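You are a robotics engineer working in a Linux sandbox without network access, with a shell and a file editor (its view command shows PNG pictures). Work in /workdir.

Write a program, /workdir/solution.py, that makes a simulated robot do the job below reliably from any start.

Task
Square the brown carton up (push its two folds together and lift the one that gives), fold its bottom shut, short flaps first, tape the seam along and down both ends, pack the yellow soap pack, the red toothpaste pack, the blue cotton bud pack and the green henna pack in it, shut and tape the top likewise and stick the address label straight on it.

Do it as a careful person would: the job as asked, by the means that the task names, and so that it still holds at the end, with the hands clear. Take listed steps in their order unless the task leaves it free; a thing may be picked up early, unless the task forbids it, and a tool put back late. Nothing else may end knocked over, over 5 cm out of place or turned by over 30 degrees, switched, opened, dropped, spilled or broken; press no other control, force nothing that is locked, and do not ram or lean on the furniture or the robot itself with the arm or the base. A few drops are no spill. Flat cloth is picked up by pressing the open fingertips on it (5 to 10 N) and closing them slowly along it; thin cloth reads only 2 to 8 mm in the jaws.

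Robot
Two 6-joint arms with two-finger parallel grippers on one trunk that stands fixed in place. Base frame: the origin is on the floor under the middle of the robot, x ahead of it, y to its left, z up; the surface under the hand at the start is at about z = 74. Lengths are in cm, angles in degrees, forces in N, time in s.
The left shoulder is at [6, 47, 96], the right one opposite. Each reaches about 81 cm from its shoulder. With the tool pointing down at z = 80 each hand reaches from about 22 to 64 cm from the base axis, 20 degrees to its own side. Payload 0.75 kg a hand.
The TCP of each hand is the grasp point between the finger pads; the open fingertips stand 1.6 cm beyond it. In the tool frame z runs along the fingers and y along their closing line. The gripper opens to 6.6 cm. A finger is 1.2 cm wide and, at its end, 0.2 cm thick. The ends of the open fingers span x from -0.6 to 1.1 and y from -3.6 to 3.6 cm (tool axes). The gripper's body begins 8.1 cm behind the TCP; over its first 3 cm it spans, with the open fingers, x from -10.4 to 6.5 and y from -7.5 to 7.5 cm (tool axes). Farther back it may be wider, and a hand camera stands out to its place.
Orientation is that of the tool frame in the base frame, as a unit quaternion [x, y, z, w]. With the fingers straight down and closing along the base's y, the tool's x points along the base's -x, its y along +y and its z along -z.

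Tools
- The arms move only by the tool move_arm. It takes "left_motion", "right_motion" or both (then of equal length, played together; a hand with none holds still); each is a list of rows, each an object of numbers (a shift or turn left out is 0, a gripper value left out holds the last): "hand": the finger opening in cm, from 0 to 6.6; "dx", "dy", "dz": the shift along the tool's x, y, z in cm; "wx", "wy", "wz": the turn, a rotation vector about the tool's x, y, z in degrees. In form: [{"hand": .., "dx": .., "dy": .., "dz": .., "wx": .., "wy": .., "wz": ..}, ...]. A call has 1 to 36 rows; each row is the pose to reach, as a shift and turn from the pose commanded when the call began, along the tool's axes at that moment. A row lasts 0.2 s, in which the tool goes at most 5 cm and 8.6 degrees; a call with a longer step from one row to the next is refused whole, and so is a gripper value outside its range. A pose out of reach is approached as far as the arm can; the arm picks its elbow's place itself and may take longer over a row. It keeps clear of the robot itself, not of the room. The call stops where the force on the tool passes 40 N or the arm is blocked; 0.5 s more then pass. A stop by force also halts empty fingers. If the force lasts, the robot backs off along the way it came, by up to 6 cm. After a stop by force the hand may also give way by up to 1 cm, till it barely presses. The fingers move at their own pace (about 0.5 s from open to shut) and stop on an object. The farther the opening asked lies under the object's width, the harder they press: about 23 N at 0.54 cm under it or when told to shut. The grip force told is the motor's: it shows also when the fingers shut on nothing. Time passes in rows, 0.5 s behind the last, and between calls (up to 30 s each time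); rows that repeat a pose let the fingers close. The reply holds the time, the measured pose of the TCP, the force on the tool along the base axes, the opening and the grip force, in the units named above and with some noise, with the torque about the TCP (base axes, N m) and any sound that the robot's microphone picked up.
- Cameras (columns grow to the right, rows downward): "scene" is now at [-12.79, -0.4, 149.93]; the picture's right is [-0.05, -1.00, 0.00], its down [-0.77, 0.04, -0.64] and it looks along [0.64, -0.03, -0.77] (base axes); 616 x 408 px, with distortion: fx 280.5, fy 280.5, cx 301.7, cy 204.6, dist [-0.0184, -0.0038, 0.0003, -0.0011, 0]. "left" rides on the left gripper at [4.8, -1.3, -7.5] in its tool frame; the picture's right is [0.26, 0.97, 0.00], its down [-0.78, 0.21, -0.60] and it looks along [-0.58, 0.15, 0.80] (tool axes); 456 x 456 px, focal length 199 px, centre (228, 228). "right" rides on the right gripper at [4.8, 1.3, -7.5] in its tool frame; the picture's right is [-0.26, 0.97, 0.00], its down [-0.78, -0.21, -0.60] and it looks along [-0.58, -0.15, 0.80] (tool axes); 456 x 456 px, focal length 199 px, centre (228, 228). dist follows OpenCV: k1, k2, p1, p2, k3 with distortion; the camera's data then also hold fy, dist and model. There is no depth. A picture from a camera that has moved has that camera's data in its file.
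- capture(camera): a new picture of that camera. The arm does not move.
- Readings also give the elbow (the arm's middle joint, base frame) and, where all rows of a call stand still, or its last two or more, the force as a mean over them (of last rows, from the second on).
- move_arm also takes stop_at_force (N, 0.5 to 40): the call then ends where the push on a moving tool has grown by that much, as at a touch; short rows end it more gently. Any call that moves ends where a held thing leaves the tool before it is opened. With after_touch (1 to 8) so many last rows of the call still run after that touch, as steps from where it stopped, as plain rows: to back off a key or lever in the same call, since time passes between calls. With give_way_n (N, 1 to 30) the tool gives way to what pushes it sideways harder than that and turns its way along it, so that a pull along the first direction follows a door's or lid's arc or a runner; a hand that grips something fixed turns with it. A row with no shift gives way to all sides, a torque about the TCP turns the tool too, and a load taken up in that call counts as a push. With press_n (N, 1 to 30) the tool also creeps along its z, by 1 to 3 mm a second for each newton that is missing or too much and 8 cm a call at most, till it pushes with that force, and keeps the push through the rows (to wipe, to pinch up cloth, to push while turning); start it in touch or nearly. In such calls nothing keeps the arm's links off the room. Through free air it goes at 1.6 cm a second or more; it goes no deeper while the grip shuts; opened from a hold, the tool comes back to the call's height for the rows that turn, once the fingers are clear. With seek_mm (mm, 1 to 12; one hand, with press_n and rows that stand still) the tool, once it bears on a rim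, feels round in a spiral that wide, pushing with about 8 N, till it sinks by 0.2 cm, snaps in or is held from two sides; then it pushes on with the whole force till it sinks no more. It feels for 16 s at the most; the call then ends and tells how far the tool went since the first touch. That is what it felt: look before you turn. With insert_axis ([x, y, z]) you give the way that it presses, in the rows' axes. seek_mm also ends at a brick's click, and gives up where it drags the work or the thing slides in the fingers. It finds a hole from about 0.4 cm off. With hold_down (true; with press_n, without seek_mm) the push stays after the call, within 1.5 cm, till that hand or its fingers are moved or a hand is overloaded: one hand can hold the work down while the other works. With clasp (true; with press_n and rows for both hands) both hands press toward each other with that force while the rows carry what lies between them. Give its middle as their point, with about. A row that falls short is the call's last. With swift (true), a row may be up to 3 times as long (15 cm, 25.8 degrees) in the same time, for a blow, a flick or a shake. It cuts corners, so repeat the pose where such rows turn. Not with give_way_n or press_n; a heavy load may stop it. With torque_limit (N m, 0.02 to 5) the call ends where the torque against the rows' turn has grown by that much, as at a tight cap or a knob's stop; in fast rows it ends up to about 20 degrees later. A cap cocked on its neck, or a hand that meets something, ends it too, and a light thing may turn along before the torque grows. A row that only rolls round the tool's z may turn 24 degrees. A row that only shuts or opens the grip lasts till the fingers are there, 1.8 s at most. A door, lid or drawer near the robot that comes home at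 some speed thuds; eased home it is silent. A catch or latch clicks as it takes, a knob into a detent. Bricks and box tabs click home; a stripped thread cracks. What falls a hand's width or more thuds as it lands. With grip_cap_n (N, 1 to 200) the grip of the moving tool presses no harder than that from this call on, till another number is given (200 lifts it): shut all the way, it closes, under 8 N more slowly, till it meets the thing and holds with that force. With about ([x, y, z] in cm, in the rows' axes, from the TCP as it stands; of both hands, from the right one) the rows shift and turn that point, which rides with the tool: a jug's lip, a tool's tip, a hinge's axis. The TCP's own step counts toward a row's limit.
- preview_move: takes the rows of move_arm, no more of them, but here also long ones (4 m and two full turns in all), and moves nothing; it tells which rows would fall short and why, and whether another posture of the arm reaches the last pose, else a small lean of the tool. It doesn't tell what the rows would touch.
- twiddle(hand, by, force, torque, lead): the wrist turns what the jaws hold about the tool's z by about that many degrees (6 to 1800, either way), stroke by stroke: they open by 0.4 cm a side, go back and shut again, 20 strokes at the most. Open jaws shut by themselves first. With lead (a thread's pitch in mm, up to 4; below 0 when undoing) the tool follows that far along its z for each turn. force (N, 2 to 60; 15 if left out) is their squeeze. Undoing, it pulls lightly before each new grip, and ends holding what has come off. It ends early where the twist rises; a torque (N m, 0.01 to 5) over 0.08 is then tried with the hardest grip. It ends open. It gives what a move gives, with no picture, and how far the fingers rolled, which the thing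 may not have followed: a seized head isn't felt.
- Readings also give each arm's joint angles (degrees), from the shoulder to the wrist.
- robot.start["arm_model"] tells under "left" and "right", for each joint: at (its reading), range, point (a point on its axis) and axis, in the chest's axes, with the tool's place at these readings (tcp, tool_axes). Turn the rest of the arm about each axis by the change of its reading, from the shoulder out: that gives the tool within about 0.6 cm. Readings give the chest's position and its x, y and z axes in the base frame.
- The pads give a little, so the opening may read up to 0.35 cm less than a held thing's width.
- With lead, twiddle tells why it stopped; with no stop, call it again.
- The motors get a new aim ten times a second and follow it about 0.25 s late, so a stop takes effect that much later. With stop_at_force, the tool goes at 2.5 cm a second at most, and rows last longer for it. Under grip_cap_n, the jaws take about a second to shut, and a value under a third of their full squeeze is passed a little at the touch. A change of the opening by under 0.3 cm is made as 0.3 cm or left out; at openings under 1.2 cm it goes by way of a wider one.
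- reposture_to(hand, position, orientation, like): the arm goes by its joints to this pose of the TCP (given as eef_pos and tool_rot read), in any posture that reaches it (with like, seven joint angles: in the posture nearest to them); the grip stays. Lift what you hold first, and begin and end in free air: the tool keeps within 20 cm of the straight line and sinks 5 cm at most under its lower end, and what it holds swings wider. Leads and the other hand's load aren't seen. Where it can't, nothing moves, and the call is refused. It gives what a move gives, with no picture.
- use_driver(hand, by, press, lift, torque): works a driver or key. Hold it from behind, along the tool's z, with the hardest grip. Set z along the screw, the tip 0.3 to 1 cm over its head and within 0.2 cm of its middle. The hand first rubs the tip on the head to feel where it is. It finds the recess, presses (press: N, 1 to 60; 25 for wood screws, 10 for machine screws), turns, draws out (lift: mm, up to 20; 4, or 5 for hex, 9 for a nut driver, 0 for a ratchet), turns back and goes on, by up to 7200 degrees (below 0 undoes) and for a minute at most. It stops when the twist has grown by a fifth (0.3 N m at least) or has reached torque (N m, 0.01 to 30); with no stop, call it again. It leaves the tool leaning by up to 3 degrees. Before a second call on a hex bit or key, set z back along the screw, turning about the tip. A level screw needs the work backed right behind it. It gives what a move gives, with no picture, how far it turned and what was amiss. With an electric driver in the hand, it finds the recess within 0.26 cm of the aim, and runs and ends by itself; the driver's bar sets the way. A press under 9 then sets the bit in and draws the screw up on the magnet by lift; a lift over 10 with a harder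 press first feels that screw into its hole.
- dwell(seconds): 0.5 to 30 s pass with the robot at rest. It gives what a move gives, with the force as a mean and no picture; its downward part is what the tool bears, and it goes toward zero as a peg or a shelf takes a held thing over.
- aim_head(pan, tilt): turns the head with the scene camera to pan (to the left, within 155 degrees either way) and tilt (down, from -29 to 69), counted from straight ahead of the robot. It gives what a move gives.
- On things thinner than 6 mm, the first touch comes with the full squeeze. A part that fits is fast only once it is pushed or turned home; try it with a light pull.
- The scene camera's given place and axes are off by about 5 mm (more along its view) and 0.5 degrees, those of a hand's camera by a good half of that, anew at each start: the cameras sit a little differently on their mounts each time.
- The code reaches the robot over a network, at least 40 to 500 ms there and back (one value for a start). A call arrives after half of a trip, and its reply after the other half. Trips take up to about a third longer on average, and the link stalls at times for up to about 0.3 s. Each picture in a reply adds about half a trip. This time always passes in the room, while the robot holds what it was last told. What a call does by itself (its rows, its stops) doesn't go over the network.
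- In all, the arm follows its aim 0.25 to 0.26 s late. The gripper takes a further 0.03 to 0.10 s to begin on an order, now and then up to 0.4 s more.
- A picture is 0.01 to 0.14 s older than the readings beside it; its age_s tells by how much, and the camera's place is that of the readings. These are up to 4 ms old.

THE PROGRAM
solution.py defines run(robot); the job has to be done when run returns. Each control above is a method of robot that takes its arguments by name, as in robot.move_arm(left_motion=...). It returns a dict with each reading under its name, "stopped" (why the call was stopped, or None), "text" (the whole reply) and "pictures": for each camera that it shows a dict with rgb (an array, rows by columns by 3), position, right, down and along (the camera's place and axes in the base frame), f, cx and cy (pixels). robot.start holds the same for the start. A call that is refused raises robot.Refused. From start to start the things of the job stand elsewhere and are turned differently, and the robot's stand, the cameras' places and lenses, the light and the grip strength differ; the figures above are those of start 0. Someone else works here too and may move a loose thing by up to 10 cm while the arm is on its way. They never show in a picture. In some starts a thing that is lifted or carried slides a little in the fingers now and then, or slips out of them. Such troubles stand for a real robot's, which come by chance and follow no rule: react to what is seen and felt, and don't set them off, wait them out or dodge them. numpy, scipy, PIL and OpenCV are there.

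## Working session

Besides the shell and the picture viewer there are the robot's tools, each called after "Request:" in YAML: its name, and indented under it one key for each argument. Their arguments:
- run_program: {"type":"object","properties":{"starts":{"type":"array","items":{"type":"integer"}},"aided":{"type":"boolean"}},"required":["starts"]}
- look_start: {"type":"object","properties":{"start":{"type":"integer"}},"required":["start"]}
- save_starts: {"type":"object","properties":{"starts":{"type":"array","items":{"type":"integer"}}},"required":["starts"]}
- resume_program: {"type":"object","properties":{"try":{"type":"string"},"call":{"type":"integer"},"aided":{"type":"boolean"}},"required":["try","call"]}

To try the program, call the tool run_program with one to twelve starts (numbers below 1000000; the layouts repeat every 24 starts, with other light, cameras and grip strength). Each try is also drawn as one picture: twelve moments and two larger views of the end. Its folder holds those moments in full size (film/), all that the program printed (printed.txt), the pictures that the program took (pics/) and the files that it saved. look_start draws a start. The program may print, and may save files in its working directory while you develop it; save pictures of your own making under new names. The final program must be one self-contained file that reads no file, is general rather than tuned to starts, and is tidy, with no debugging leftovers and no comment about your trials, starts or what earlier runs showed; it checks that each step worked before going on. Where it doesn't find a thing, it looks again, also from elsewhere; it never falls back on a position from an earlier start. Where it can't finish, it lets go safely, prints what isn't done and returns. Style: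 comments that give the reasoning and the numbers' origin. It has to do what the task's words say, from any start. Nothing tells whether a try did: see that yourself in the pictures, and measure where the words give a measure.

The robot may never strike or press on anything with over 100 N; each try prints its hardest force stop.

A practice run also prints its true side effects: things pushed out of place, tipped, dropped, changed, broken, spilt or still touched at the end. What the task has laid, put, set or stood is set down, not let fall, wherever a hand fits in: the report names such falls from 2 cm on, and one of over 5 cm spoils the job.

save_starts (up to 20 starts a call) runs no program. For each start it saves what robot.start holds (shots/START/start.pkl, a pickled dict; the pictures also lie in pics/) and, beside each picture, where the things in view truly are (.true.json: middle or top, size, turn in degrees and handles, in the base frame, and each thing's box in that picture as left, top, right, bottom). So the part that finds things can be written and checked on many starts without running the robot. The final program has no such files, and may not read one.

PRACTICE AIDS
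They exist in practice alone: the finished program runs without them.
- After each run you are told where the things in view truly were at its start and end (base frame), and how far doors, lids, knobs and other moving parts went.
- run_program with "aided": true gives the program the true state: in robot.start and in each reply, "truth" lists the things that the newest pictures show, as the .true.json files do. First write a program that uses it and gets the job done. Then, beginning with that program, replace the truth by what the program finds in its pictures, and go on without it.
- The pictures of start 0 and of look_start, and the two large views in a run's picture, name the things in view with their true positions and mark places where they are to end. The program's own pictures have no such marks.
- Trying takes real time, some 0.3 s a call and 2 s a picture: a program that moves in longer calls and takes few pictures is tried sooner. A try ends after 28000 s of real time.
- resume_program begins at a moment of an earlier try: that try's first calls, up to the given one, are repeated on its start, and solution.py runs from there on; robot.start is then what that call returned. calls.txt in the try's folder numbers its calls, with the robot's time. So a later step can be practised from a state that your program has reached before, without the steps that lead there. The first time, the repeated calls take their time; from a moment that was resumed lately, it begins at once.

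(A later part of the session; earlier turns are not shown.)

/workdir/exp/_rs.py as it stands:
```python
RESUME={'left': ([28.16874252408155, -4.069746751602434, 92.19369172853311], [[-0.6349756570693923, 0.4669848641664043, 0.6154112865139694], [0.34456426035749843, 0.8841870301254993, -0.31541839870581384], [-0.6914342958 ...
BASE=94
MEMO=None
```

View /workdir/v/out.png

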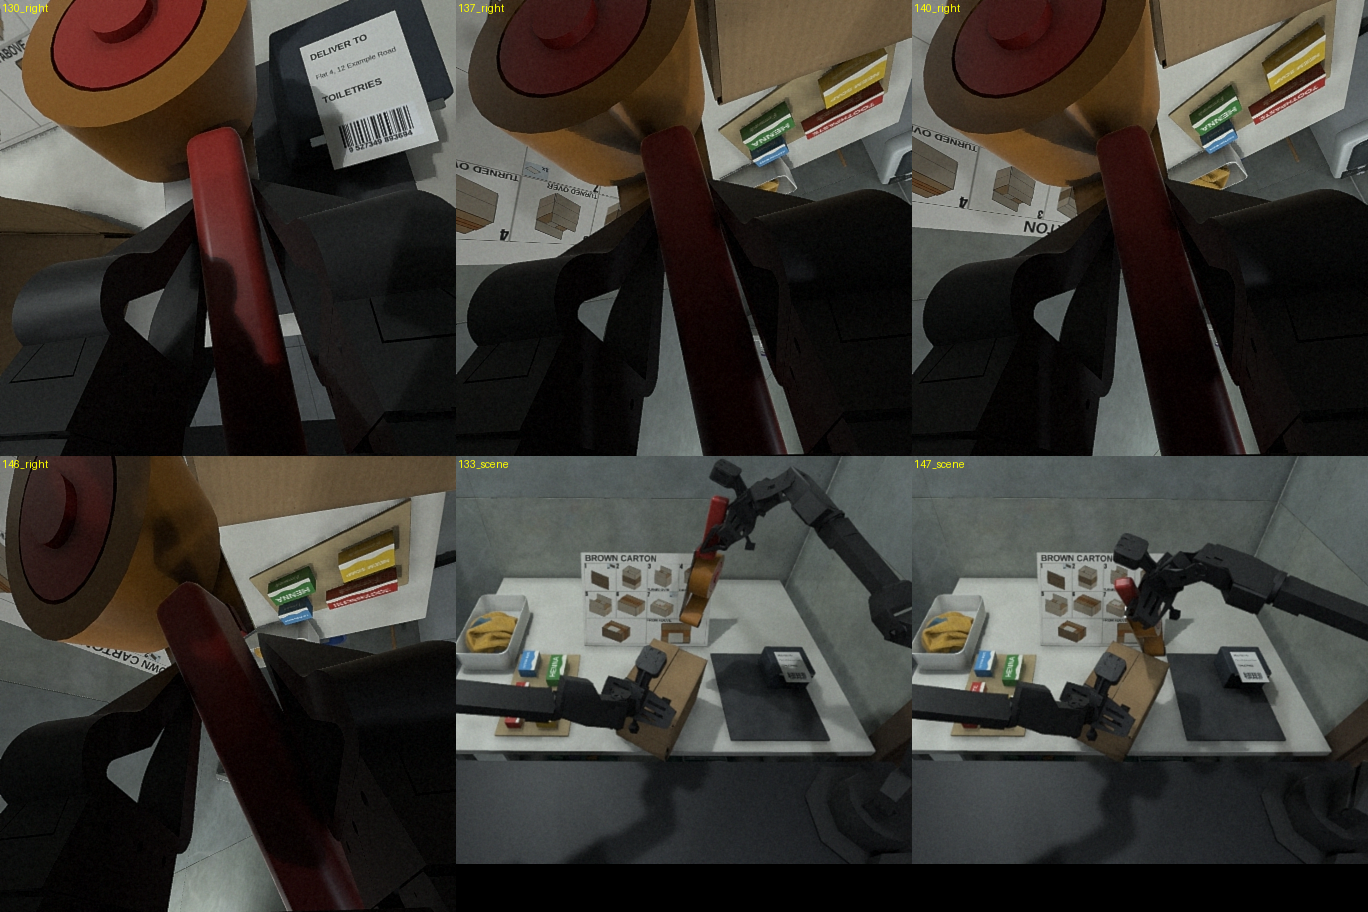

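```bash
cd /workdir; ls; ls exp src
```

```text
__pycache__
an1.py
an2.py
an3.py
an4.py
an5.py
b.sh
dry.py
exp
m.py
pics
rc.py
rs.py
runs
shots
solution.py
src
start0
t1.py
t2.py
v
exp:
_rs.py
e1.py
e10.py
e11.py
e12.py
e12b.py
e13.py
e14.py
e15.py
e16.py
e17.py
e18.py
e2.py
e3.py
e4.py
e5.py
e6.py
e7.py
e8.py
e9.py
gunlib.py
lib.py

src:
core.py
dbg.py
```

```bash
cd /workdir; cat src/core.py; cat src/dbg.py
```

```text
import math
import numpy as np
import cv2
from scipy.spatial.transform import Rotation as Rot
from scipy.optimize import least_squares

UP = np.array([0.0, 0.0, 1.0])
SHOULDER = {"left": np.array([6.0, 47.0, 96.0]), "right": np.array([6.0, -47.0, 96.0])}
SIDE = {"left": 1.0, "right": -1.0}


def vec(*a):
    return np.array(a, float)


def unit(v):
    v = np.asarray(v, float)
    return v / np.linalg.norm(v)


def turn(axis, deg):
    return Rot.from_rotvec(unit(axis) * math.radians(deg)).as_matrix()


def heading(deg):
    return vec(math.cos(math.radians(deg)), math.sin(math.radians(deg)), 0)


def frame_zy(z, y):
    """Tool axes with the fingers along z and their closing line as near y as can be."""
    z = unit(z)
    y = unit(np.asarray(y, float) - z * np.dot(y, z))
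    return np.column_stack([np.cross(y, z), y, z])


def aim(azimuth, dip, roll=0.0):
    """Tool axes: fingers toward the azimuth, dip degrees under the level, closing level at roll 0
    (the hand's camera is then under the fingers)."""
    h = heading(azimuth)
    z = h * math.cos(math.radians(dip)) - UP * math.sin(math.radians(dip))
    return frame_zy(z, np.cross(UP, h)) @ turn([0, 0, 1], roll)


def angle_between(Ra, Rb):
    return math.degrees(Rot.from_matrix(Ra.T @ Rb).magnitude())


# Link lengths and joint ranges as in robot.start["arm_model"]; the wrist's three axes meet.
UPPER, FORE, HAND, CRANK = 30.58, 30.0, 20.0, 11.23
JOINT_LO = vec(-175, -104, 2, -175, -105, -175)
JOINT_HI = vec(175, 70, 178, 175, 126, 175)


def arm_postures(side, p, R):
    """Joint angles (wrist plain, wrist flipped) that give the pose, and the reach to spare in cm."""
    w = p - HAND * R[:, 2] - SHOULDER[side]
    az = math.degrees(math.atan2(w[1], w[0]))
    d = np.linalg.norm(w)
    spare = UPPER + FORE - d
    d = min(d, UPPER + FORE - 1e-6)
    bend = math.degrees(math.acos(np.clip((d * d - UPPER ** 2 - FORE ** 2) / (2 * UPPER * FORE), -1, 1)))
    lead = math.degrees(math.atan2(FORE * math.sin(math.radians(bend)), UPPER + FORE * math.cos(math.radians(bend))))
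    q2 = math.degrees(math.atan2(math.hypot(w[0], w[1]), w[2])) - lead - CRANK
    q3 = bend + CRANK
    M = aim(az, q2 + q3 - 90).T @ R
    a, b, c = Rot.from_matrix(M).as_euler("ZYZ", degrees=True)
    wrap = lambda x: (x + 180) % 360 - 180
    s = -SIDE[side]
    return [vec(s * az, q2, q3, s * wrap(a + k), sign * b, s * wrap(c + k)) for k, sign in ((0, 1), (180, -1))], spare


def posture(side, p, R, near=None, margin=0.0):
    """The joint angles for a pose that lie nearest to the given ones, within the joints' ranges."""
    both, spare = arm_postures(side, p, R)
    fit = [q for q in both if (q > JOINT_LO + margin).all() and (q < JOINT_HI - margin).all()]
    if spare < min(margin, 0) or not fit:
        raise OutOfReach(f"the {side} hand can't reach {np.round(p)}")
    return fit[0] if near is None else min(fit, key=lambda q: np.abs(q - near).sum())


def leeway(side, poses):
    """For the wrist plain and flipped: the joint angles at the first pose, and how many degrees the
    joints keep from their stops on the way through all."""
    q = np.array([arm_postures(side, w[0], w[1])[0] for w in poses])
    q = np.unwrap(q, period=360, axis=0)
    return [(q[0, k], np.minimum(q[:, k] - JOINT_LO, JOINT_HI - q[:, k]).min()) for k in (0, 1)]


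def posture_for(side, poses, near):
    """The nearest posture at the first pose, unless the other leaves clearly more room for the rest."""
    posture(side, *poses[0][:2])
    return min(leeway(side, poses), key=lambda w: np.abs(w[0] - near).sum() + 100 * max(0, 12 - w[1]))[0]


class OutOfReach(Exception):
    pass


class Arms:
    """Turns paths in the base frame into move_arm rows, and keeps track of the commanded poses."""

    def __init__(self, robot):
        self.robot = robot
        self.last = robot.start
        self.cmd = {s: self.pose(s) for s in SIDE}
        self.grip = {s: self.last[s + "_opening"] for s in SIDE}

    def pose(self, side):
        return vec(*self.last[side + "_eef_pos"]), Rot.from_quat(self.last[side + "_tool_rot"]).as_matrix()

    def joints(self, side):
        return np.delete(vec(*self.last[side + "_joint angles"]), 2)

    def force(self, side):
        return vec(*self.last[side + "_force"])

    def opening(self, side):
        return self.last[side + "_opening"]

    def play(self, paths, **options):
        """paths: {side: [(p, R, opening), ...]}, one entry a row. Returns why it stopped, or None."""
        n = max(len(v) for v in paths.values())
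        for first in range(0, n, 36):
            motions, ends = {}, {}
            for side, path in paths.items():
                path = (path + [path[-1]] * n)[first:min(n, first + 36)]
                p0, R0 = self.cmd[side]
                rows = []
                for p, R, g in path:
                    d = R0.T @ (p - p0)
                    w = Rot.from_matrix(R0.T @ R).as_rotvec(degrees=True)
                    row = dict(zip(("dx", "dy", "dz", "wx", "wy", "wz"), map(float, (*d, *w))))
                    if g is not None:
                        row["hand"] = self.grip[side] = float(g)
                    rows.append(row)
                motions[side + "_motion"] = rows
                ends[side] = path[-1][:2]
            self.last = self.robot.move_arm(**motions, **options)
            why = self.last["stopped"] or next((k for k in self.last if "out of reach" in k), None)
            if why:
                for side in paths:
                    self.cmd[side] = self.pose(side)
                return why
            self.cmd.update(ends)
        return None

    def travel(self, then={}, **goals):
        """Through free air by the joints, so that the wrist never has to spin round a straight line.
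        then: the poses that are to follow; the wrist arrives in the posture that can go through them."""
        paths = {}
        for side, goal in goals.items():
            q0 = posture(side, *self.cmd[side], near=self.joints(side), margin=-10)
            path = []
            goal = goal if isinstance(goal, list) else [goal]
            for k, (p, R, *g) in enumerate(goal):
                q1 = posture_for(side, [(vec(*p), R)] + (then.get(side, []) if k == len(goal) - 1 else []), q0)
                fine = [arm_chain(side, q0 + (q1 - q0) * k)[:2] for k in np.linspace(0, 1, 21)]
                n = max(max(np.linalg.norm(a[0] - b[0]) / 4.0, angle_between(a[1], b[1]) / 8.0)
                        for a, b in zip(fine, fine[1:])) * 20
                n = max(1, math.ceil(max(n, np.abs(q1 - q0).max() / 12)))
                path += [(*arm_chain(side, q0 + (q1 - q0) * i / n)[:2], g[0] if g else None) for i in range(1, n + 1)]
                q0 = q1
            paths[side] = path
        return self.play(paths)

    def go(self, step=3.0, swing=7.5, hold=0, options={}, **goals):
        """Straight moves through the waypoints (p, R[, opening]) of each hand, in step with each other."""
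        goals = {s: (g if isinstance(g, list) else [g]) for s, g in goals.items()}
        paths = {s: [] for s in goals}
        at = {s: self.cmd[s] for s in goals}
        for k in range(max(len(g) for g in goals.values())):
            leg = {s: g[min(k, len(g) - 1)] for s, g in goals.items()}
            leg = {s: (at[s][0] if w[0] is None else vec(*w[0]), at[s][1] if w[1] is None else w[1],
                       w[2] if len(w) > 2 else None) for s, w in leg.items()}
            n = max(max(np.linalg.norm(w[0] - at[s][0]) / step, angle_between(at[s][1], w[1]) / swing)
                    for s, w in leg.items())
            n = max(1, math.ceil(n))
            for s, (p, R, g) in leg.items():
                p0, R0 = at[s]
                w = Rot.from_matrix(R0.T @ R).as_rotvec()
                paths[s] += [(p0 + (p - p0) * i / n, R0 @ Rot.from_rotvec(w * i / n).as_matrix(), g)
                             for i in range(1, n + 1)]
                at[s] = (p, R)
        for s in paths:
            paths[s] += [paths[s][-1]] * hold
        return self.play(paths, **options)

    def picture(self, camera):
        return self.robot.capture(camera=camera)["pictures"][camera]


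def arm_chain(side, q):
    """The TCP's pose at these joint angles, and each joint's (point, axis)."""
    s = -SIDE[side]
    az = s * q[0]
    h, across = heading(az), heading(az + 90)
    lean = math.radians(q[1] + CRANK)
    elbow = SHOULDER[side] + UPPER * (h * math.sin(lean) + UP * math.cos(lean))
    R3 = aim(az, q[1] + q[2] - 90)
    wrist = elbow + FORE * R3[:, 2]
    R4 = R3 @ turn([0, 0, 1], s * q[3])
    R = R4 @ turn([0, 1, 0], q[4]) @ turn([0, 0, 1], s * q[5])
    joints = [(SHOULDER[side], s * UP), (SHOULDER[side], across), (elbow, across),
              (wrist, s * R3[:, 2]), (wrist, R4[:, 1]), (wrist, s * R[:, 2])]
    return wrist + HAND * R[:, 2], R, joints


def jacobian(side, q):
    """TCP shift (cm) and turn (rad) for a radian of each joint."""
    p, _, joints = arm_chain(side, q)
    return np.array([np.r_[np.cross(a, p - o), a] for o, a in joints]).T

np.set_printoptions(precision=1, suppress=True, linewidth=200)
def show(A, tag='', sides=('left','right')):
    o=f"{tag} t={A.last.get('t')} stop={A.last.get('stopped')}"
    for s in sides:
        p,R=A.pose(s)
        o+=f" | {s[0]} p={p} e={p-A.cmd[s][0]} a={angle_between(R,A.cmd[s][1]):.1f} F={A.force(s)} o={A.opening(s)}"
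    print(o)
def truth(A,name):
    for t in A.last.get('truth',[]):
        if t['name']==name: return t
def angles(r):
    return ' '.join(f"{''.join(w[0] for w in t['name'].split()[2:])}={t['now']:.0f}" for t in sorted(r.get('truth',[]),key=lambda t:t['name']) if 'now' in t)
def sd(t): return math.sin(math.radians(t))
def cd(t): return math.cos(math.radians(t))
def tip(p,R): return p-1.6*R[:,2]
def TT(A): return {t['name']:t for t in A.last['truth']}
def wall(A):
    t=TT(A); o=''
    for n in ('left wall','right wall','back wall'):
        if 'brown carton '+n in t: x=t['brown carton '+n]; o+=f" {n[0]}w={x['now']} @{x['centre']}"
    return o
import pickle
class Log:
    """wraps the robot and logs all replies"""
    def __init__(s,robot): s.r=robot; s.start=robot.start; s.Refused=robot.Refused; s.log=[]; s.A=None
    def __getattr__(s,n):
        f=getattr(s.r,n)
        def g(**k):
            before=dict(s.A.cmd) if s.A else None
            r=f(**k)
            e={a:b for a,b in r.items() if a not in('pictures','text')}
            e['call']=n; e['args']=k; e['cmd0']=before; e['n']=len(s.log)+1
            if n=='capture': e['pic']=r['pictures'][k['camera']]
            s.log.append(e); s.lastr=r
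            return r
        return g
    def save(s): pickle.dump(s.log,open('log.pkl','wb'))
def run(robot):
    L=Log(robot); A=Arms(L); L.A=A
    if 'RESUME' in globals():
        A.cmd={s:(np.array(p),np.array(R)) for s,(p,R) in RESUME.items()}; open('base.txt','w').write(str(BASE))
    try: exp(A,L)
    finally: L.save()
def settle(A,tol=0.1,n=4,**goal):
    for i in range(n):
        g={}
        for s,p in goal.items():
            e=p-A.pose(s)[0]
            if np.linalg.norm(e)>tol: g[s]=(A.cmd[s][0]+e,A.cmd[s][1])
        if not g: break
        A.go(**g)
STIFF=vec(50,260,230,60,150,10)
def pushing(side,p,R,F,near=None):
    q=arm_postures(side,p,R)[0]; q=q[0] if near is None else min(q,key=lambda x:np.abs(x-near).sum())
    return arm_chain(side,q+np.degrees(jacobian(side,q)[:3].T@vec(*F)/100/STIFF))[:2]
def carton_uv(robot):
    r=robot.capture(camera='scene'); tr={t['name']:t for t in r['truth']}
    c=tr['brown carton left wall']; v=-vec(*c['axis']); u=np.cross(v,UP); az=math.degrees(math.atan2(u[1],u[0]))
    a=vec(*c['pivot'])-15*u; a[2]=74
    return a,u,v,az
def view(side,target,az,dip,dist,roll=0):
    """tool pose that has target at dist from the camera, in the clear part of the picture"""
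    R=aim(az,dip,roll); off=vec(4.8,-1.3*SIDE[side],-7.5); d=unit(vec(-0.3,0.08*SIDE[side],0.95))
    return vec(*target)-R@(off+dist*d),R
def gunT(t):
    return vec(*t['centre']),turn(UP,t['yaw'])
def names(r): return sorted(t['name'] for t in r['truth'])

def obst(robot,*boxes):
    if type(robot.r).__name__=='Fake': robot.r.boxes=[b for b in robot.r.boxes if not b[0].startswith('_')]+list(boxes)
```

```bash
cd /workdir; cat exp/lib.py; cat exp/gunlib.py; cat exp/e17.py; cat exp/e18.py
```

```text
def at(point,R,off=(0,0,1.6)): return vec(*point)-R@vec(*off)
def push(A,side,point,R,F,off=(0,0,1.6),g=None):
    p=at(point,R,off); q=posture(side,p,R,near=A.joints(side),margin=-10); J=jacobian(side,q); F=vec(*F)
    tau=(J[:3].T@F+J[3:].T@np.cross(R@vec(*off),F))/100
    return (*arm_chain(side,q+np.degrees(tau/STIFF))[:2],g)
def where(A,side,off=(0,0,1.6)):
    p,R=A.pose(side); return p+R@vec(*off)
def lean(h,dip): return h*cd(dip)-UP*sd(dip)
def W(A):
    t=TT(A)
    for n in ('left wall','right wall','back wall'):
        if 'brown carton '+n in t:
            x=t['brown carton '+n]['now']; return x if n[0]=='l' else (180-x if n[0]=='b' else x)
def slide(A,robot,mid,az1):
    a,u,v,az=carton_uv(robot); m=a+18.5*u; mid=vec(*mid,74)
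    def poses(m,az,dz,F):
        u=heading(az); RL=aim(az,80); RR=aim(az+180,80)
        return dict(left=push(A,'left',m-11*u+(0.7+dz)*UP,RL,-F*UP,g=5),right=push(A,'right',m+11*u+(1.1+dz)*UP,RR,-F*UP,g=5))
    A.travel(**poses(m,az,6,0)); A.go(step=1.5,**poses(m,az,0,6))
    p0={s:where(A,s) for s in SIDE}
    A.go(step=1,swing=3,**poses(mid,az1,0,6))
    want={s:mid+turn(UP,az1-az)@(p0[s]-m) for s in SIDE}
    for i in range(2):
        e={s:(want[s]-where(A,s))*vec(1,1,0) for s in SIDE}
        A.go(**{s:(A.cmd[s][0]+e[s],None) for s in SIDE})
    A.go(step=1,**poses(mid,az1,8,0))
def square(A,robot):
    a,u,v,az=carton_uv(robot); c=a+37*u
    RLf=lambda d:frame_zy(lean(u,d),-u-UP); RRf=lambda d:frame_zy(lean(-u,d),-u+UP)
    RL=RLf(61); RR=RRf(76)
    A.travel(left=(at(a-1.3*u+5*UP,RL),RL,0),right=(at(c+1.4*u+5*UP,RR),RR,0))
    A.go(left=(at(a-1.3*u-0.4*UP,RL),RL),right=(at(c+1.4*u-0.4*UP,RR),RR))
    tl=where(A,'left'); tr=where(A,'right'); print(a,tl,tr)
    tr=tr-2.5*u
    A.go(step=0.6,left=[push(A,'left',tl,RL,F*u-8*UP) for F in (0,12)],right=[push(A,'right',tr,RR,-F*u+up*UP) for F,up in ((3,0),(15,8))])
    tl=where(A,'left'); tr=where(A,'right')
    for th,F,dl,dr,sh in ((6,15,61,76,0),(10,14,61,74,0),(16,9,61,72,0),(25,6,61,70,0),(40,4,61,70,0),(60,3,61,70,4),(75,3,54,70,8),(90,3,46,70,8),(97,3,45,70,8)):
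        RL=RLf(dl); RR=RRf(dr)
        c=tr+15*((cd(th)-1)*u+(sd(th)-sd(2))*UP)+sh*u-min(max(th-25,0)/35,1)*1.5*UP
        s=A.go(step=1,swing=5,left=push(A,'left',tl+sh*u+(0.6*UP if sh else 0),RL,max(F-3,0)*u-(6 if sh==0 else 0)*UP+(5*u if sh else 0)),right=push(A,'right',c,RR,-F*u+(10 if th<45 else 5 if th<70 else -2)*UP))
        print(th,s,where(A,'left')-tl-sh*u,where(A,'right')-c,W(A))
        if s: break
    A.picture('scene')
    A.go(step=1,right=(A.cmd['right'][0]+10*u+3*UP,RR),left=(A.cmd['left'][0]-3*u+3*UP,RL)); print(wall(A))
def carton_state(A,robot):
    """centre, axes (u,v,n), theta from truth"""
    r=robot.capture(camera='scene'); T={t['name'][13:]:t for t in r['truth'] if t['name'].startswith('brown carton ')}
    P=[];Q=[]
    th=next((180-T[n]['now'] if n[0]=='b' else T[n]['now']) for n in ('left wall','right wall','back wall','x') if n in T or n=='x')
    w=vec(cd(th),0,sd(th)); U=vec(1,0,0); V=vec(0,1,0)
    for n,t in T.items():
        k=n.split()
        if k[-1]!='flap': continue
        m={'left':-11*U,'right':11*U,'front':-7.5*w,'back':7.5*w}[k[0]]; e=(4.8 if k[0] in('front','back') else 4.42)*(1 if k[1]=='top' else -1)
        out={'left':vec(-sd(th),0,cd(th)),'right':vec(sd(th),0,-cd(th)),'front':vec(0,0,-1),'back':vec(0,0,1)}[k[0]]
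        ax=np.cross(V*np.sign(e),-out)
        p=m+e*V+0.175*out
        P+=[p+5*ax,p-5*ax]; Q+=[vec(*t['pivot'])+5*vec(*t['axis']),vec(*t['pivot'])-5*vec(*t['axis'])]
    P=np.array(P);Q=np.array(Q); R,res=Rot.align_vectors(Q-Q.mean(0),P-P.mean(0)); R=R.as_matrix()
    c=Q.mean(0)-R@P.mean(0); print('carton',c,'u',R[:,0].round(2).tolist(),'v',R[:,1].round(2).tolist(),th,f'res {res:.1f}',angles(r))
    return c,R,th
def pinch_pose(c,M,th,side,s=6.5,psi=35,depth=1.5):
    u,v,n=M.T; w=cd(th)*u+sd(th)*n; z=cd(psi)*v-sd(psi)*w; x=-cd(psi)*w-sd(psi)*v
    return c-SIDE[side]*11.2*u+(s-7.5)*w-(11.6-depth)*v, np.c_[x,np.cross(z,x),z]
def st(A):
    t=TT(A); c=t.get('brown carton',{}); return f"th={W(A)} c={c.get('centre')} yaw={c.get('yaw')} tilt={c.get('tilt')}"
def vgroove(C,u,th,dip,g):
    R=frame_zy(lean(-u,dip),-u+UP); m=max(th,dip); s=g*cd(dip)/sd(m)
    L=C-s*(cd(m)*u+sd(m)*UP)
    return L+g/2*(-sd(dip)*u+cd(dip)*UP),R
from scipy.spatial.transform import Slerp
def blend(R0,R1,k): return R0@Rot.from_rotvec(k*Rot.from_matrix(R0.T@R1).as_rotvec()).as_matrix()
TIP=(0.25,0,1.6)
def upright(s,down):
    u=heading(s); v=-UP if down else UP
    return np.c_[u,v,np.cross(u,v)]
def both(way): return {k:[w[k] for w in way] for k in way[0]}
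def stand_up(A,robot,c0,M0,c1,s):
    M1=upright(s,True); az0=azim(M0[:,0])
    def hands(c,M,k,F,gap=0):
        u,v,n=M.T
        RL=np.c_[v,n,u]@turn([0,1,0],20*k); RR=aim(azim(-u),30)
        return dict(left=push(A,'left',c-(11.8+gap)*u+2*n,RL,F*u,TIP,6.6),right=push(A,'right',c+(11.8+gap)*u+2*n,RR,-F*u,TIP,0))
    way=[]
    for k in np.linspace(0,1,10):
        M=turn(UP,(s-az0)*k)@M0@turn([1,0,0],-90*k)
        c=c0+(c1-c0)*k; c[2]=74+7.85*cd(90*k)+12.3*sd(90*k)+4
        way.append(hands(c,M,k,8))
    g=hands(c0,M0,0,0,2.2)
    A.travel(then=both(way),**{k:[(p+8*UP,R,o)] for k,(p,R,o) in g.items()})
    A.go(**g)
    A.go(step=1,**hands(c0,M0,0,8)); print(rel(A),st(A))
    A.go(step=1.5,swing=5,**both(way)); print(rel(A),st(A))
    A.go(step=0.7,**hands(c1,M1,1,8)); print(rel(A),st(A))
    A.go(step=1,**hands(c1,M1,1,0,3)); print(rel(A),st(A))
    A.go(**{k:(A.cmd[k][0]+10*UP-SIDE[k]*4*M1[:,0],None) for k in SIDE})
def short_flaps(A,robot,c,u,c1,s1):
    def hands(c,u,out,h,g):
        o={}
        for k in SIDE:
            R=frame_zy(-UP,-u)
            o[k]=(at(c-SIDE[k]*(11.2+out)*u+(4.42+h)*UP-1.2*R[:,0],R),R,g)
        return o
    s0=azim(u); yaw=[hands(c+(c1-c)*k,heading(s0+(s1-s0)*k),0,-2.2,0.6) for k in np.linspace(0,1,8)]
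    A.travel(then=both(yaw),**hands(c,u,7,6,6.6))
    A.go(step=1,**both([hands(c,u,o,h,6.6) for o,h in ((5.5,5),(2,4.6),(0,3),(-0.3,0.5),(0,-2.2))])); print(angles(A.last),st(A))
    A.go(hold=1,**hands(c,u,0,-2.2,0.6)); print(angles(A.last),st(A),A.opening('left'),A.opening('right'))
    A.go(step=1.5,swing=5,**both(yaw)); print(angles(A.last),st(A))
    u=heading(s1)
    A.go(step=1.5,**both([hands(c1,u,0,h,g) for h,g in ((-2.2,2),(-2.2,4),(-2.2,6),(4,6))])); print(angles(A.last),st(A))
    A.go(**{k:[(A.cmd[k][0]+5.5*UP+vec(-1,SIDE[k]*2,0),None),(A.cmd[k][0]+6*UP+vec(0,SIDE[k]*17,0),None)] for k in SIDE})
def long_flaps(A,robot,c,u):
    n=np.cross(UP,u)
    def lg(phi,r,dip,F=1.5,gap=0): return dict(left=fold_pose(A,'left',c,-n,True,phi,r,dip,10,F,gap),right=fold_pose(A,'right',c,n,True,phi,r,dip,10,F,gap))
    way=[lg(*w) for w in ((0,5,30),(35,5,35),(70,4.5,40),(95,4.2,42,4),(100,4.2,42,6))]
    A.travel(then=both(way),**lg(0,7,30,0,7))
    A.go(**lg(0,5,30,0,2))
    for w in way: s=A.go(step=1,**w); print(s,angles(A.last),st(A))
    A.picture('scene')
    A.go(step=1,**both([lg(70,4.5,42,0),lg(45,5,40,0,1),lg(20,8,40,0,6)]))
def rel(A):
    T=TT(A); o=''
    for s in SIDE:
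        p,R=A.pose(s); p=p+R@vec(*TIP); w=T.get(f'brown carton {s} wall'); f=T.get(f'brown carton {s} bottom flap')
        if w and f:
            v=-vec(*w['axis']); a=vec(*f['axis'])*SIDE[s]; N=np.cross(v,a); d=p-vec(*w['centre'])
            o+=f" {s[0]}:{vec(d@v,d@a,d@N)} yv={R[:,1]@v:.2f} yN={R[:,1]@N:.2f}"
    return o
def azim(v): return math.degrees(math.atan2(v[1],v[0]))
def flap_point(c,I,long,phi,r):
    h=c-I*(7.5 if long else 11)+UP*(4.8 if long else 4.42)
    o=-I*cd(phi)+UP*sd(phi)
    return h+r*(UP*cd(phi)+I*sd(phi))+0.35*o,o
def fold_pose(A,side,c,I,long,phi,r,dip,daz,F=2,gap=0,roll=0):
    P,o=flap_point(c,I,long,phi,r); R=aim(azim(I)+daz,dip,roll)
    return push(A,side,P+(gap+0.85*abs(R[:,0]@o))*o,R,-F*o,TIP,0)

def hold_flaps(A,c,u,back=7.5,F=6):
    R=aim(azim(u),45); P=c-back*u+5.15*UP
    A.travel(left=(at(P+8*UP,R,TIP),R,6.6))
    A.go(step=1,left=[(at(P+3*UP,R,TIP),R,6.6),push(A,'left',P+0.5*UP,R,-F*UP,TIP,5.5)]); print('hold',angles(A.last),st(A))
def gun_grasp(A,robot,delta,gx,roll):
    A.travel(right=view('right',(42,-34,80.6),0,105,22)); r=robot.capture(camera='right'); g={t['name']:t for t in r['truth']}.get('red tape gun',dict(centre=[43.8,-34.2,77.7],yaw=0))
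    c,G=gunT(g)
    R=aim(g['yaw'],delta,roll); p=c+G@vec(gx,-1.8,-0.3)
    A.travel(right=(p+12*UP,R,5)); A.go(right=(p-0.4*UP,R,5)); settle(A,0.15,3,right=p); show(A,sides=['right'])
    A.go(right=(None,None,0),hold=3); show(A,sides=['right']); print(A.joints('right'))
    A.go(step=1.5,right=(p+15*UP,R)); show(A,sides=['right']); A.picture('right'); print(TT(A).get('red tape gun'))
ROLLER=vec(14.2,-4.7,0)
def gun_axes(daz,al):
    d=heading(daz); X=-cd(al)*d-sd(al)*UP; Y=-sd(al)*d+cd(al)*UP
    return np.c_[X,Y,np.cross(X,Y)]
def gun_tool(roller,daz,al,delta,gx,gz=-0.3):
    G=gun_axes(daz,al)
    return vec(*roller)+G@(vec(gx,-1.8,gz)-ROLLER), G@aim(0,delta)
def gun_true(A):
    g=TT(A).get('red tape gun')
    if not g: return None
    p,R=A.pose('right'); c=vec(*g['centre']); h=vec(*g['handles'][0])
    G=Rot.align_vectors([unit(c-h),-R[:,1]],[unit([9.4,1.7,0]),[0,1,0]],weights=[100,1])[0].as_matrix()
    return c+G@ROLLER,G
def gun_in_hand(A):
    r,G=gun_true(A); p,R=A.pose('right'); return R.T@(r-p),R.T@G
def tapes(A): return [t for t in A.last['truth'] if 'tape' in t['name'] and 'gun' not in t['name']]
def exp(A,robot):
    c,M,th=carton_state(A,robot)
    A.go(**{k:(A.cmd[k][0]+vec(0,SIDE[k]*6,3),None) for k in SIDE}); long_flaps(A,robot,c,M[:,0])
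    A.go(**{k:(A.cmd[k][0]+vec(0,SIDE[k]*8,3),None) for k in SIDE})
    c,M,th=carton_state(A,robot)
    hold_flaps(A,c,M[:,0])
    gun_grasp(A,robot,48,-4.5,180)
    A.picture('scene'); A.last=robot.dwell(seconds=3); print(TT(A).get('red tape gun')); A.last=robot.dwell(seconds=0.5)
def exp(A,robot):
    c,M,th=carton_state(A,robot); u=M[:,0]; d=-u; n=np.cross(UP,u); top=c+5.15*UP; daz=azim(d)
    A.go(left=(A.cmd['left'][0]-0.9*UP,None)); A.picture('right'); A.last=robot.dwell(seconds=0.5); print(angles(A.last))
    off,H=gun_in_hand(A) if type(robot.r).__name__!='Fake' else (vec(-12,3,15),aim(0,38,180).T); print(off)
    def T(x,z,al,F=vec(0,0,0)): return push(A,'right',top+x*d+z*UP,gun_axes(daz,al)@H.T,F,off)
    def tell(tag):
        g=gun_true(A)
        if g: e=g[0]-top; print(tag,A.last['stopped'],'roller',vec(e@d,e@n,e[2]),'al',round(math.degrees(math.atan2(-g[1][2,0],-g[1][:,0]@d))),' '.join(w for w in angles(A.last).split() if w[:3] in('bbf','fbf','btf','ftf')),TT(A).get('brown carton',{}).get('centre'),tapes(A))
    A.travel(then=dict(right=[T(-15,-5,90),T(0,1,80),T(11,1,35),T(13,-5,20)]),right=[T(-17,6,88)]); A.picture('scene'); A.last=robot.dwell(seconds=0.5); tell('above')
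    if type(robot.r).__name__!='Fake': off,H=gun_in_hand(A); print(off)
    A.go(step=1.5,right=T(-15,-5.5,88)); tell('pre')
    A.go(step=0.7,right=T(-12.55,-5.5,88,5*d)); tell('press'); A.picture('right')
    A.go(step=0.7,right=T(-12.55,-3,88,5*d)); tell('up1')
    A.go(step=0.7,right=T(-12.55,0,88,5*d)); tell('up2'); A.picture('right')
    A.go(step=0.7,right=[T(-12.1,0.85,86,4*d-3*UP),T(-11.2,1.2,84,-5*UP)]); tell('corner')
    for x in (-7,-3,1): A.go(step=1,right=T(x,1.2,80,-6*UP)); tell(x)
    A.picture('right'); A.picture('scene'); A.last=robot.dwell(seconds=0.5)
```

```bash
cd /workdir; cat runs/036_start2/printed.txt; cat runs/036_start2/calls.txt | tail -30 | cut -c1-160; cat dry.py; cat rs.py; cat b.sh; nproc; free -g
```

```text
carton [35.8 -8.4 86.4] u [0.88, -0.47, -0.0] v [-0.0, 0.0, -1.0] 87.4 res 0.1 bbf=80 bw=93 fbf=82 lbf=104 ltf=-0 lw=87 rbf=97
bbf=85 bw=93 fbf=88 lbf=104 ltf=-0 lw=87 rbf=97
[12.7  3.4 14.1]
above None roller [-16.6  -0.    5.6] al 89 bbf=86 fbf=89 ftf=0 [31.9, -15.0, 86.4] []
[12.4  3.6 14.2]
pre None roller [-15.   -0.9  -7.1] al 89 bbf=87 fbf=90 [31.9, -15.0, 86.4] []
press None roller [-12.6  -0.2  -7.3] al 85 bbf=88 fbf=90 [31.8, -14.7, 86.5] []
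up1 None roller [-12.5  -0.3  -5.5] al 85 bbf=88 fbf=91 ftf=0 [31.6, -14.7, 86.6] []
up2 None roller [-12.3  -0.5  -2.2] al 86 bbf=88 fbf=91 ftf=0 [31.5, -14.7, 86.6] []
corner None roller [-12.3  -1.   -1.3] al 82 bbf=88 fbf=91 ftf=1 [31.5, -14.8, 86.6] []
-7 None roller [-12.  -2.  -1.] al 72 bbf=88 fbf=91 ftf=2 [31.3, -14.8, 86.6] []
-3 None roller [-11.5  -2.6  -0.1] al 65 bbf=90 fbf=91 ftf=5 [30.7, -15.2, 86.9] []
1 None roller [-10.7  -2.9   0.9] al 59 bbf=90 fbf=91 ftf=6 [29.6, -15.5, 87.1] []
85 161.9 s move_arm
86 165.4 s move_arm
87 165.6 s capture
88 171.8 s move_arm
89 173.5 s move_arm
90 175.2 s move_arm
91 178.1 s move_arm
92 178.3 s capture
93 178.6 s capture
94 182.4 s dwell
95 182.6 s capture
96 183.7 s move_arm
97 183.9 s capture
98 185.2 s dwell
99 190.2 s move_arm
100 190.4 s capture
101 191.7 s dwell
102 194.0 s move_arm
103 196.3 s move_arm
104 196.5 s capture
105 198.2 s move_arm
106 199.9 s move_arm
107 200.1 s capture
108 201.5 s move_arm
109 203.4 s move_arm
110 205.1 s move_arm
111 206.9 s move_arm
112 207.1 s capture
113 207.4 s capture
114 208.7 s dwell
#!/usr/bin/env python3
"""dry.py run call : runs solution.py on a kinematic stand-in that begins at that call of that run"""
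import sys,pickle,glob,runpy,os,numpy as np,math
from scipy.spatial.transform import Rotation as Rot
import functools
@functools.lru_cache(None)
def _hp(g):
    def box(x0,x1,y0,y1,z0,z1): return [(x,y,z) for x in np.linspace(x0,x1,int(x1-x0)+2) for y in np.linspace(y0,y1,int(y1-y0)//2+2) for z in (z0,z1)]
    P=[]
    for z in (1.6,0.3,-1,-2.4,-3.8,-5.3,-6.6,-8):
        k=min(1,(1.6-z)/6.9); P+=[(x,s*(g/2+y),z) for x in (-.6-2.4*k,1.1+1.9*k) for s in (-1,1) for y in (0,.2+2.5*k)]
    P+=box(-2,2,-7.5,7.5,-10.7,-8.1)+box(5,7,-2.3,2.3,-9.5,-7.5)
    P+=[(x,y,z) for x,z in ((-5,-11.5),(-6.5,-10.9),(-8,-10.3),(-9.2,-9.9),(-10.4,-9.5),(-11.5,-11),(-11.5,-13.5)) for y in (-2.5,0,2.5)]
    P+=[(x,y,z) for x in (-3,3) for y in (-3,3) for z in (-13,-16,-19,-22)]
    return np.array(P)
def hand_points(g): return _hp(round(g,1))
class Fake:
    class Refused(Exception): pass
    def __init__(s,G,L,i):
        s.G=G; s.start=dict(L[i]); s.state=dict(L[i]); s.truth=[e for e in L[:i+3] if e['call']=='capture'][-1].get('truth',[]) if any(e['call']=='capture' for e in L[:i+3]) else []
        s.pic=next((e['pic'] for e in L if 'pic' in e),None); s.t=0; s.n=0
        s.cmd=dict(L[i+1]['cmd0']); s.q={k:np.delete(np.array(s.start[k+'_joint angles']),2) for k in s.cmd}; s.g={k:s.start[k+'_opening'] for k in s.cmd}
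        s.boxes=[('table',(0,0,64),(200,200,10)),('platform',(0,0,73),(17,60,10))]
    def reply(s):
        r=dict(s.state); r['stopped']=None; r['truth']=s.truth; r['t']=s.t
        for k,(p,R) in s.cmd.items():
            r[k+'_eef_pos']=list(p); r[k+'_tool_rot']=list(Rot.from_matrix(R).as_quat()); r[k+'_joint angles']=list(np.insert(s.q[k],2,0)); r[k+'_opening']=s.g[k]
        return r
    def capture(s,camera): return dict(truth=s.truth,pictures={camera:s.pic})
    def dwell(s,seconds): return s.reply()
    def aim_head(s,**k): return s.reply()
    def move_arm(s,**kw):
        s.n+=1; G=s.G; out=[]; clouds={}
        n=max(len(v) for k,v in kw.items() if k.endswith('_motion')); s.t+=0.2*n+1
        for k in s.cmd:
            rows=kw.get(k+'_motion'); p0,R0=s.cmd[k]
            if not rows: clouds[k]=[p0+hand_points(s.g[k])@R0.T]*n; continue
            spare=99; marg=999; pitch=999; jump=0; low={}; clouds[k]=[]; pp,RR=p0,R0
            for r in rows:
                p=p0+R0@np.array([r.get(a,0) for a in('dx','dy','dz')]); R=R0@Rot.from_rotvec([r.get(a,0) for a in('wx','wy','wz')],degrees=True).as_matrix()
                if np.linalg.norm(p-pp)>5 or G['angle_between'](R,RR)>8.6: out.append('STEP TOO LONG')
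                pp,RR=p,R; s.g[k]=r.get('hand',s.g[k])
                both,sp=G['arm_postures'](k,p,R); q=min(both,key=lambda q:np.abs(q-s.q[k]).sum())
                spare=min(spare,sp); m=np.minimum(q-G['JOINT_LO'],G['JOINT_HI']-q)
                if m.min()<marg: marg=m.min(); mj=m.argmin()+1
                pitch=min(pitch,abs(q[4])); jump=max(jump,np.abs(q-s.q[k]).max()); s.q[k]=q
                P=p+hand_points(s.g[k])@R.T; clouds[k].append(P)
                for nm,c,h,*M in s.boxes:
                    d=np.abs((P[16:]-c)@(M[0] if M else np.eye(3)))-h; d=np.where((d<0).all(1),d.max(1),np.linalg.norm(np.maximum(d,0),axis=1)).min(); low[nm]=min(low.get(nm,99),d)
            s.cmd[k]=(p,R)
            bad=spare<1 or marg<5 or jump>20
            out.append(f"{k[0]}{'!!' if bad else ''} sp{spare:.0f} m{marg:.0f}(j{mj}) pit{pitch:.0f} jmp{jump:.0f} "+' '.join(f'{a}={b:.1f}' for a,b in low.items() if b<2))
        hh=min(np.linalg.norm(a[:,None]-b[None],axis=2).min() for a,b in zip(*clouds.values()))
        line=f"   [{s.n}] n={n} "+' | '.join(out)+(f' HANDS {hh:.1f}' if hh<4 else '')
        if VERBOSE or '!!' in line or 'HANDS' in line or 'STEP' in line or any(nm+'=' in line for nm,*_ in s.boxes): print(line)
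        return s.reply()
VERBOSE='-v' in sys.argv
if __name__=='__main__':
    d=glob.glob(f'/workdir/runs/{int(sys.argv[1]):03d}_*')[0]; n=int(sys.argv[2]); L=pickle.load(open(d+'/log.pkl','rb'))
    base=int(open(d+'/base.txt').read()) if os.path.exists(d+'/base.txt') else 0
    G=runpy.run_path('/workdir/solution.py'); F=Fake(G,L,n-base-1)
    if d.endswith('start2'): F.boxes+=[('packs',(43.8,26,76.2),(14,7,2.2)),('roll',(47.4,-33.2,77.5),(5,5,3)),('handle',(36,-36,77),(7,1.2,2.4))]
    os.chdir('/tmp'); G['run'](F); print('time',F.t)
#!/usr/bin/env python3
"""rs.py run call -> writes exp/_rs.py with the commanded state after that call"""
import sys,pickle,glob,numpy as np
d=glob.glob(f'/workdir/runs/{int(sys.argv[1]):03d}_*')[0]; n=int(sys.argv[2])
L=pickle.load(open(d+'/log.pkl','rb'))
base=0
try: base=int(open(d+'/base.txt').read())
except: pass
e=L[n-base]
open('/workdir/exp/_rs.py','w').write(f"RESUME={ {s:(p.tolist(),R.tolist()) for s,(p,R) in e['cmd0'].items()} }\nBASE={n}\nMEMO={e.get('memo')!r}\n")
print(d,[x['call'] for x in L[n-base-1:n-base+1]])
#!/bin/bash
# usage: b.sh exp.py  -> builds solution.py from core + dbg + exp
cd /workdir; cat src/core.py src/dbg.py "$@" > solution.py; python3 -m py_compile solution.py
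2
               total        used        free      shared  buff/cache   available
Mem:               3           0           3           0           0           3
Swap:              0           0           0
```

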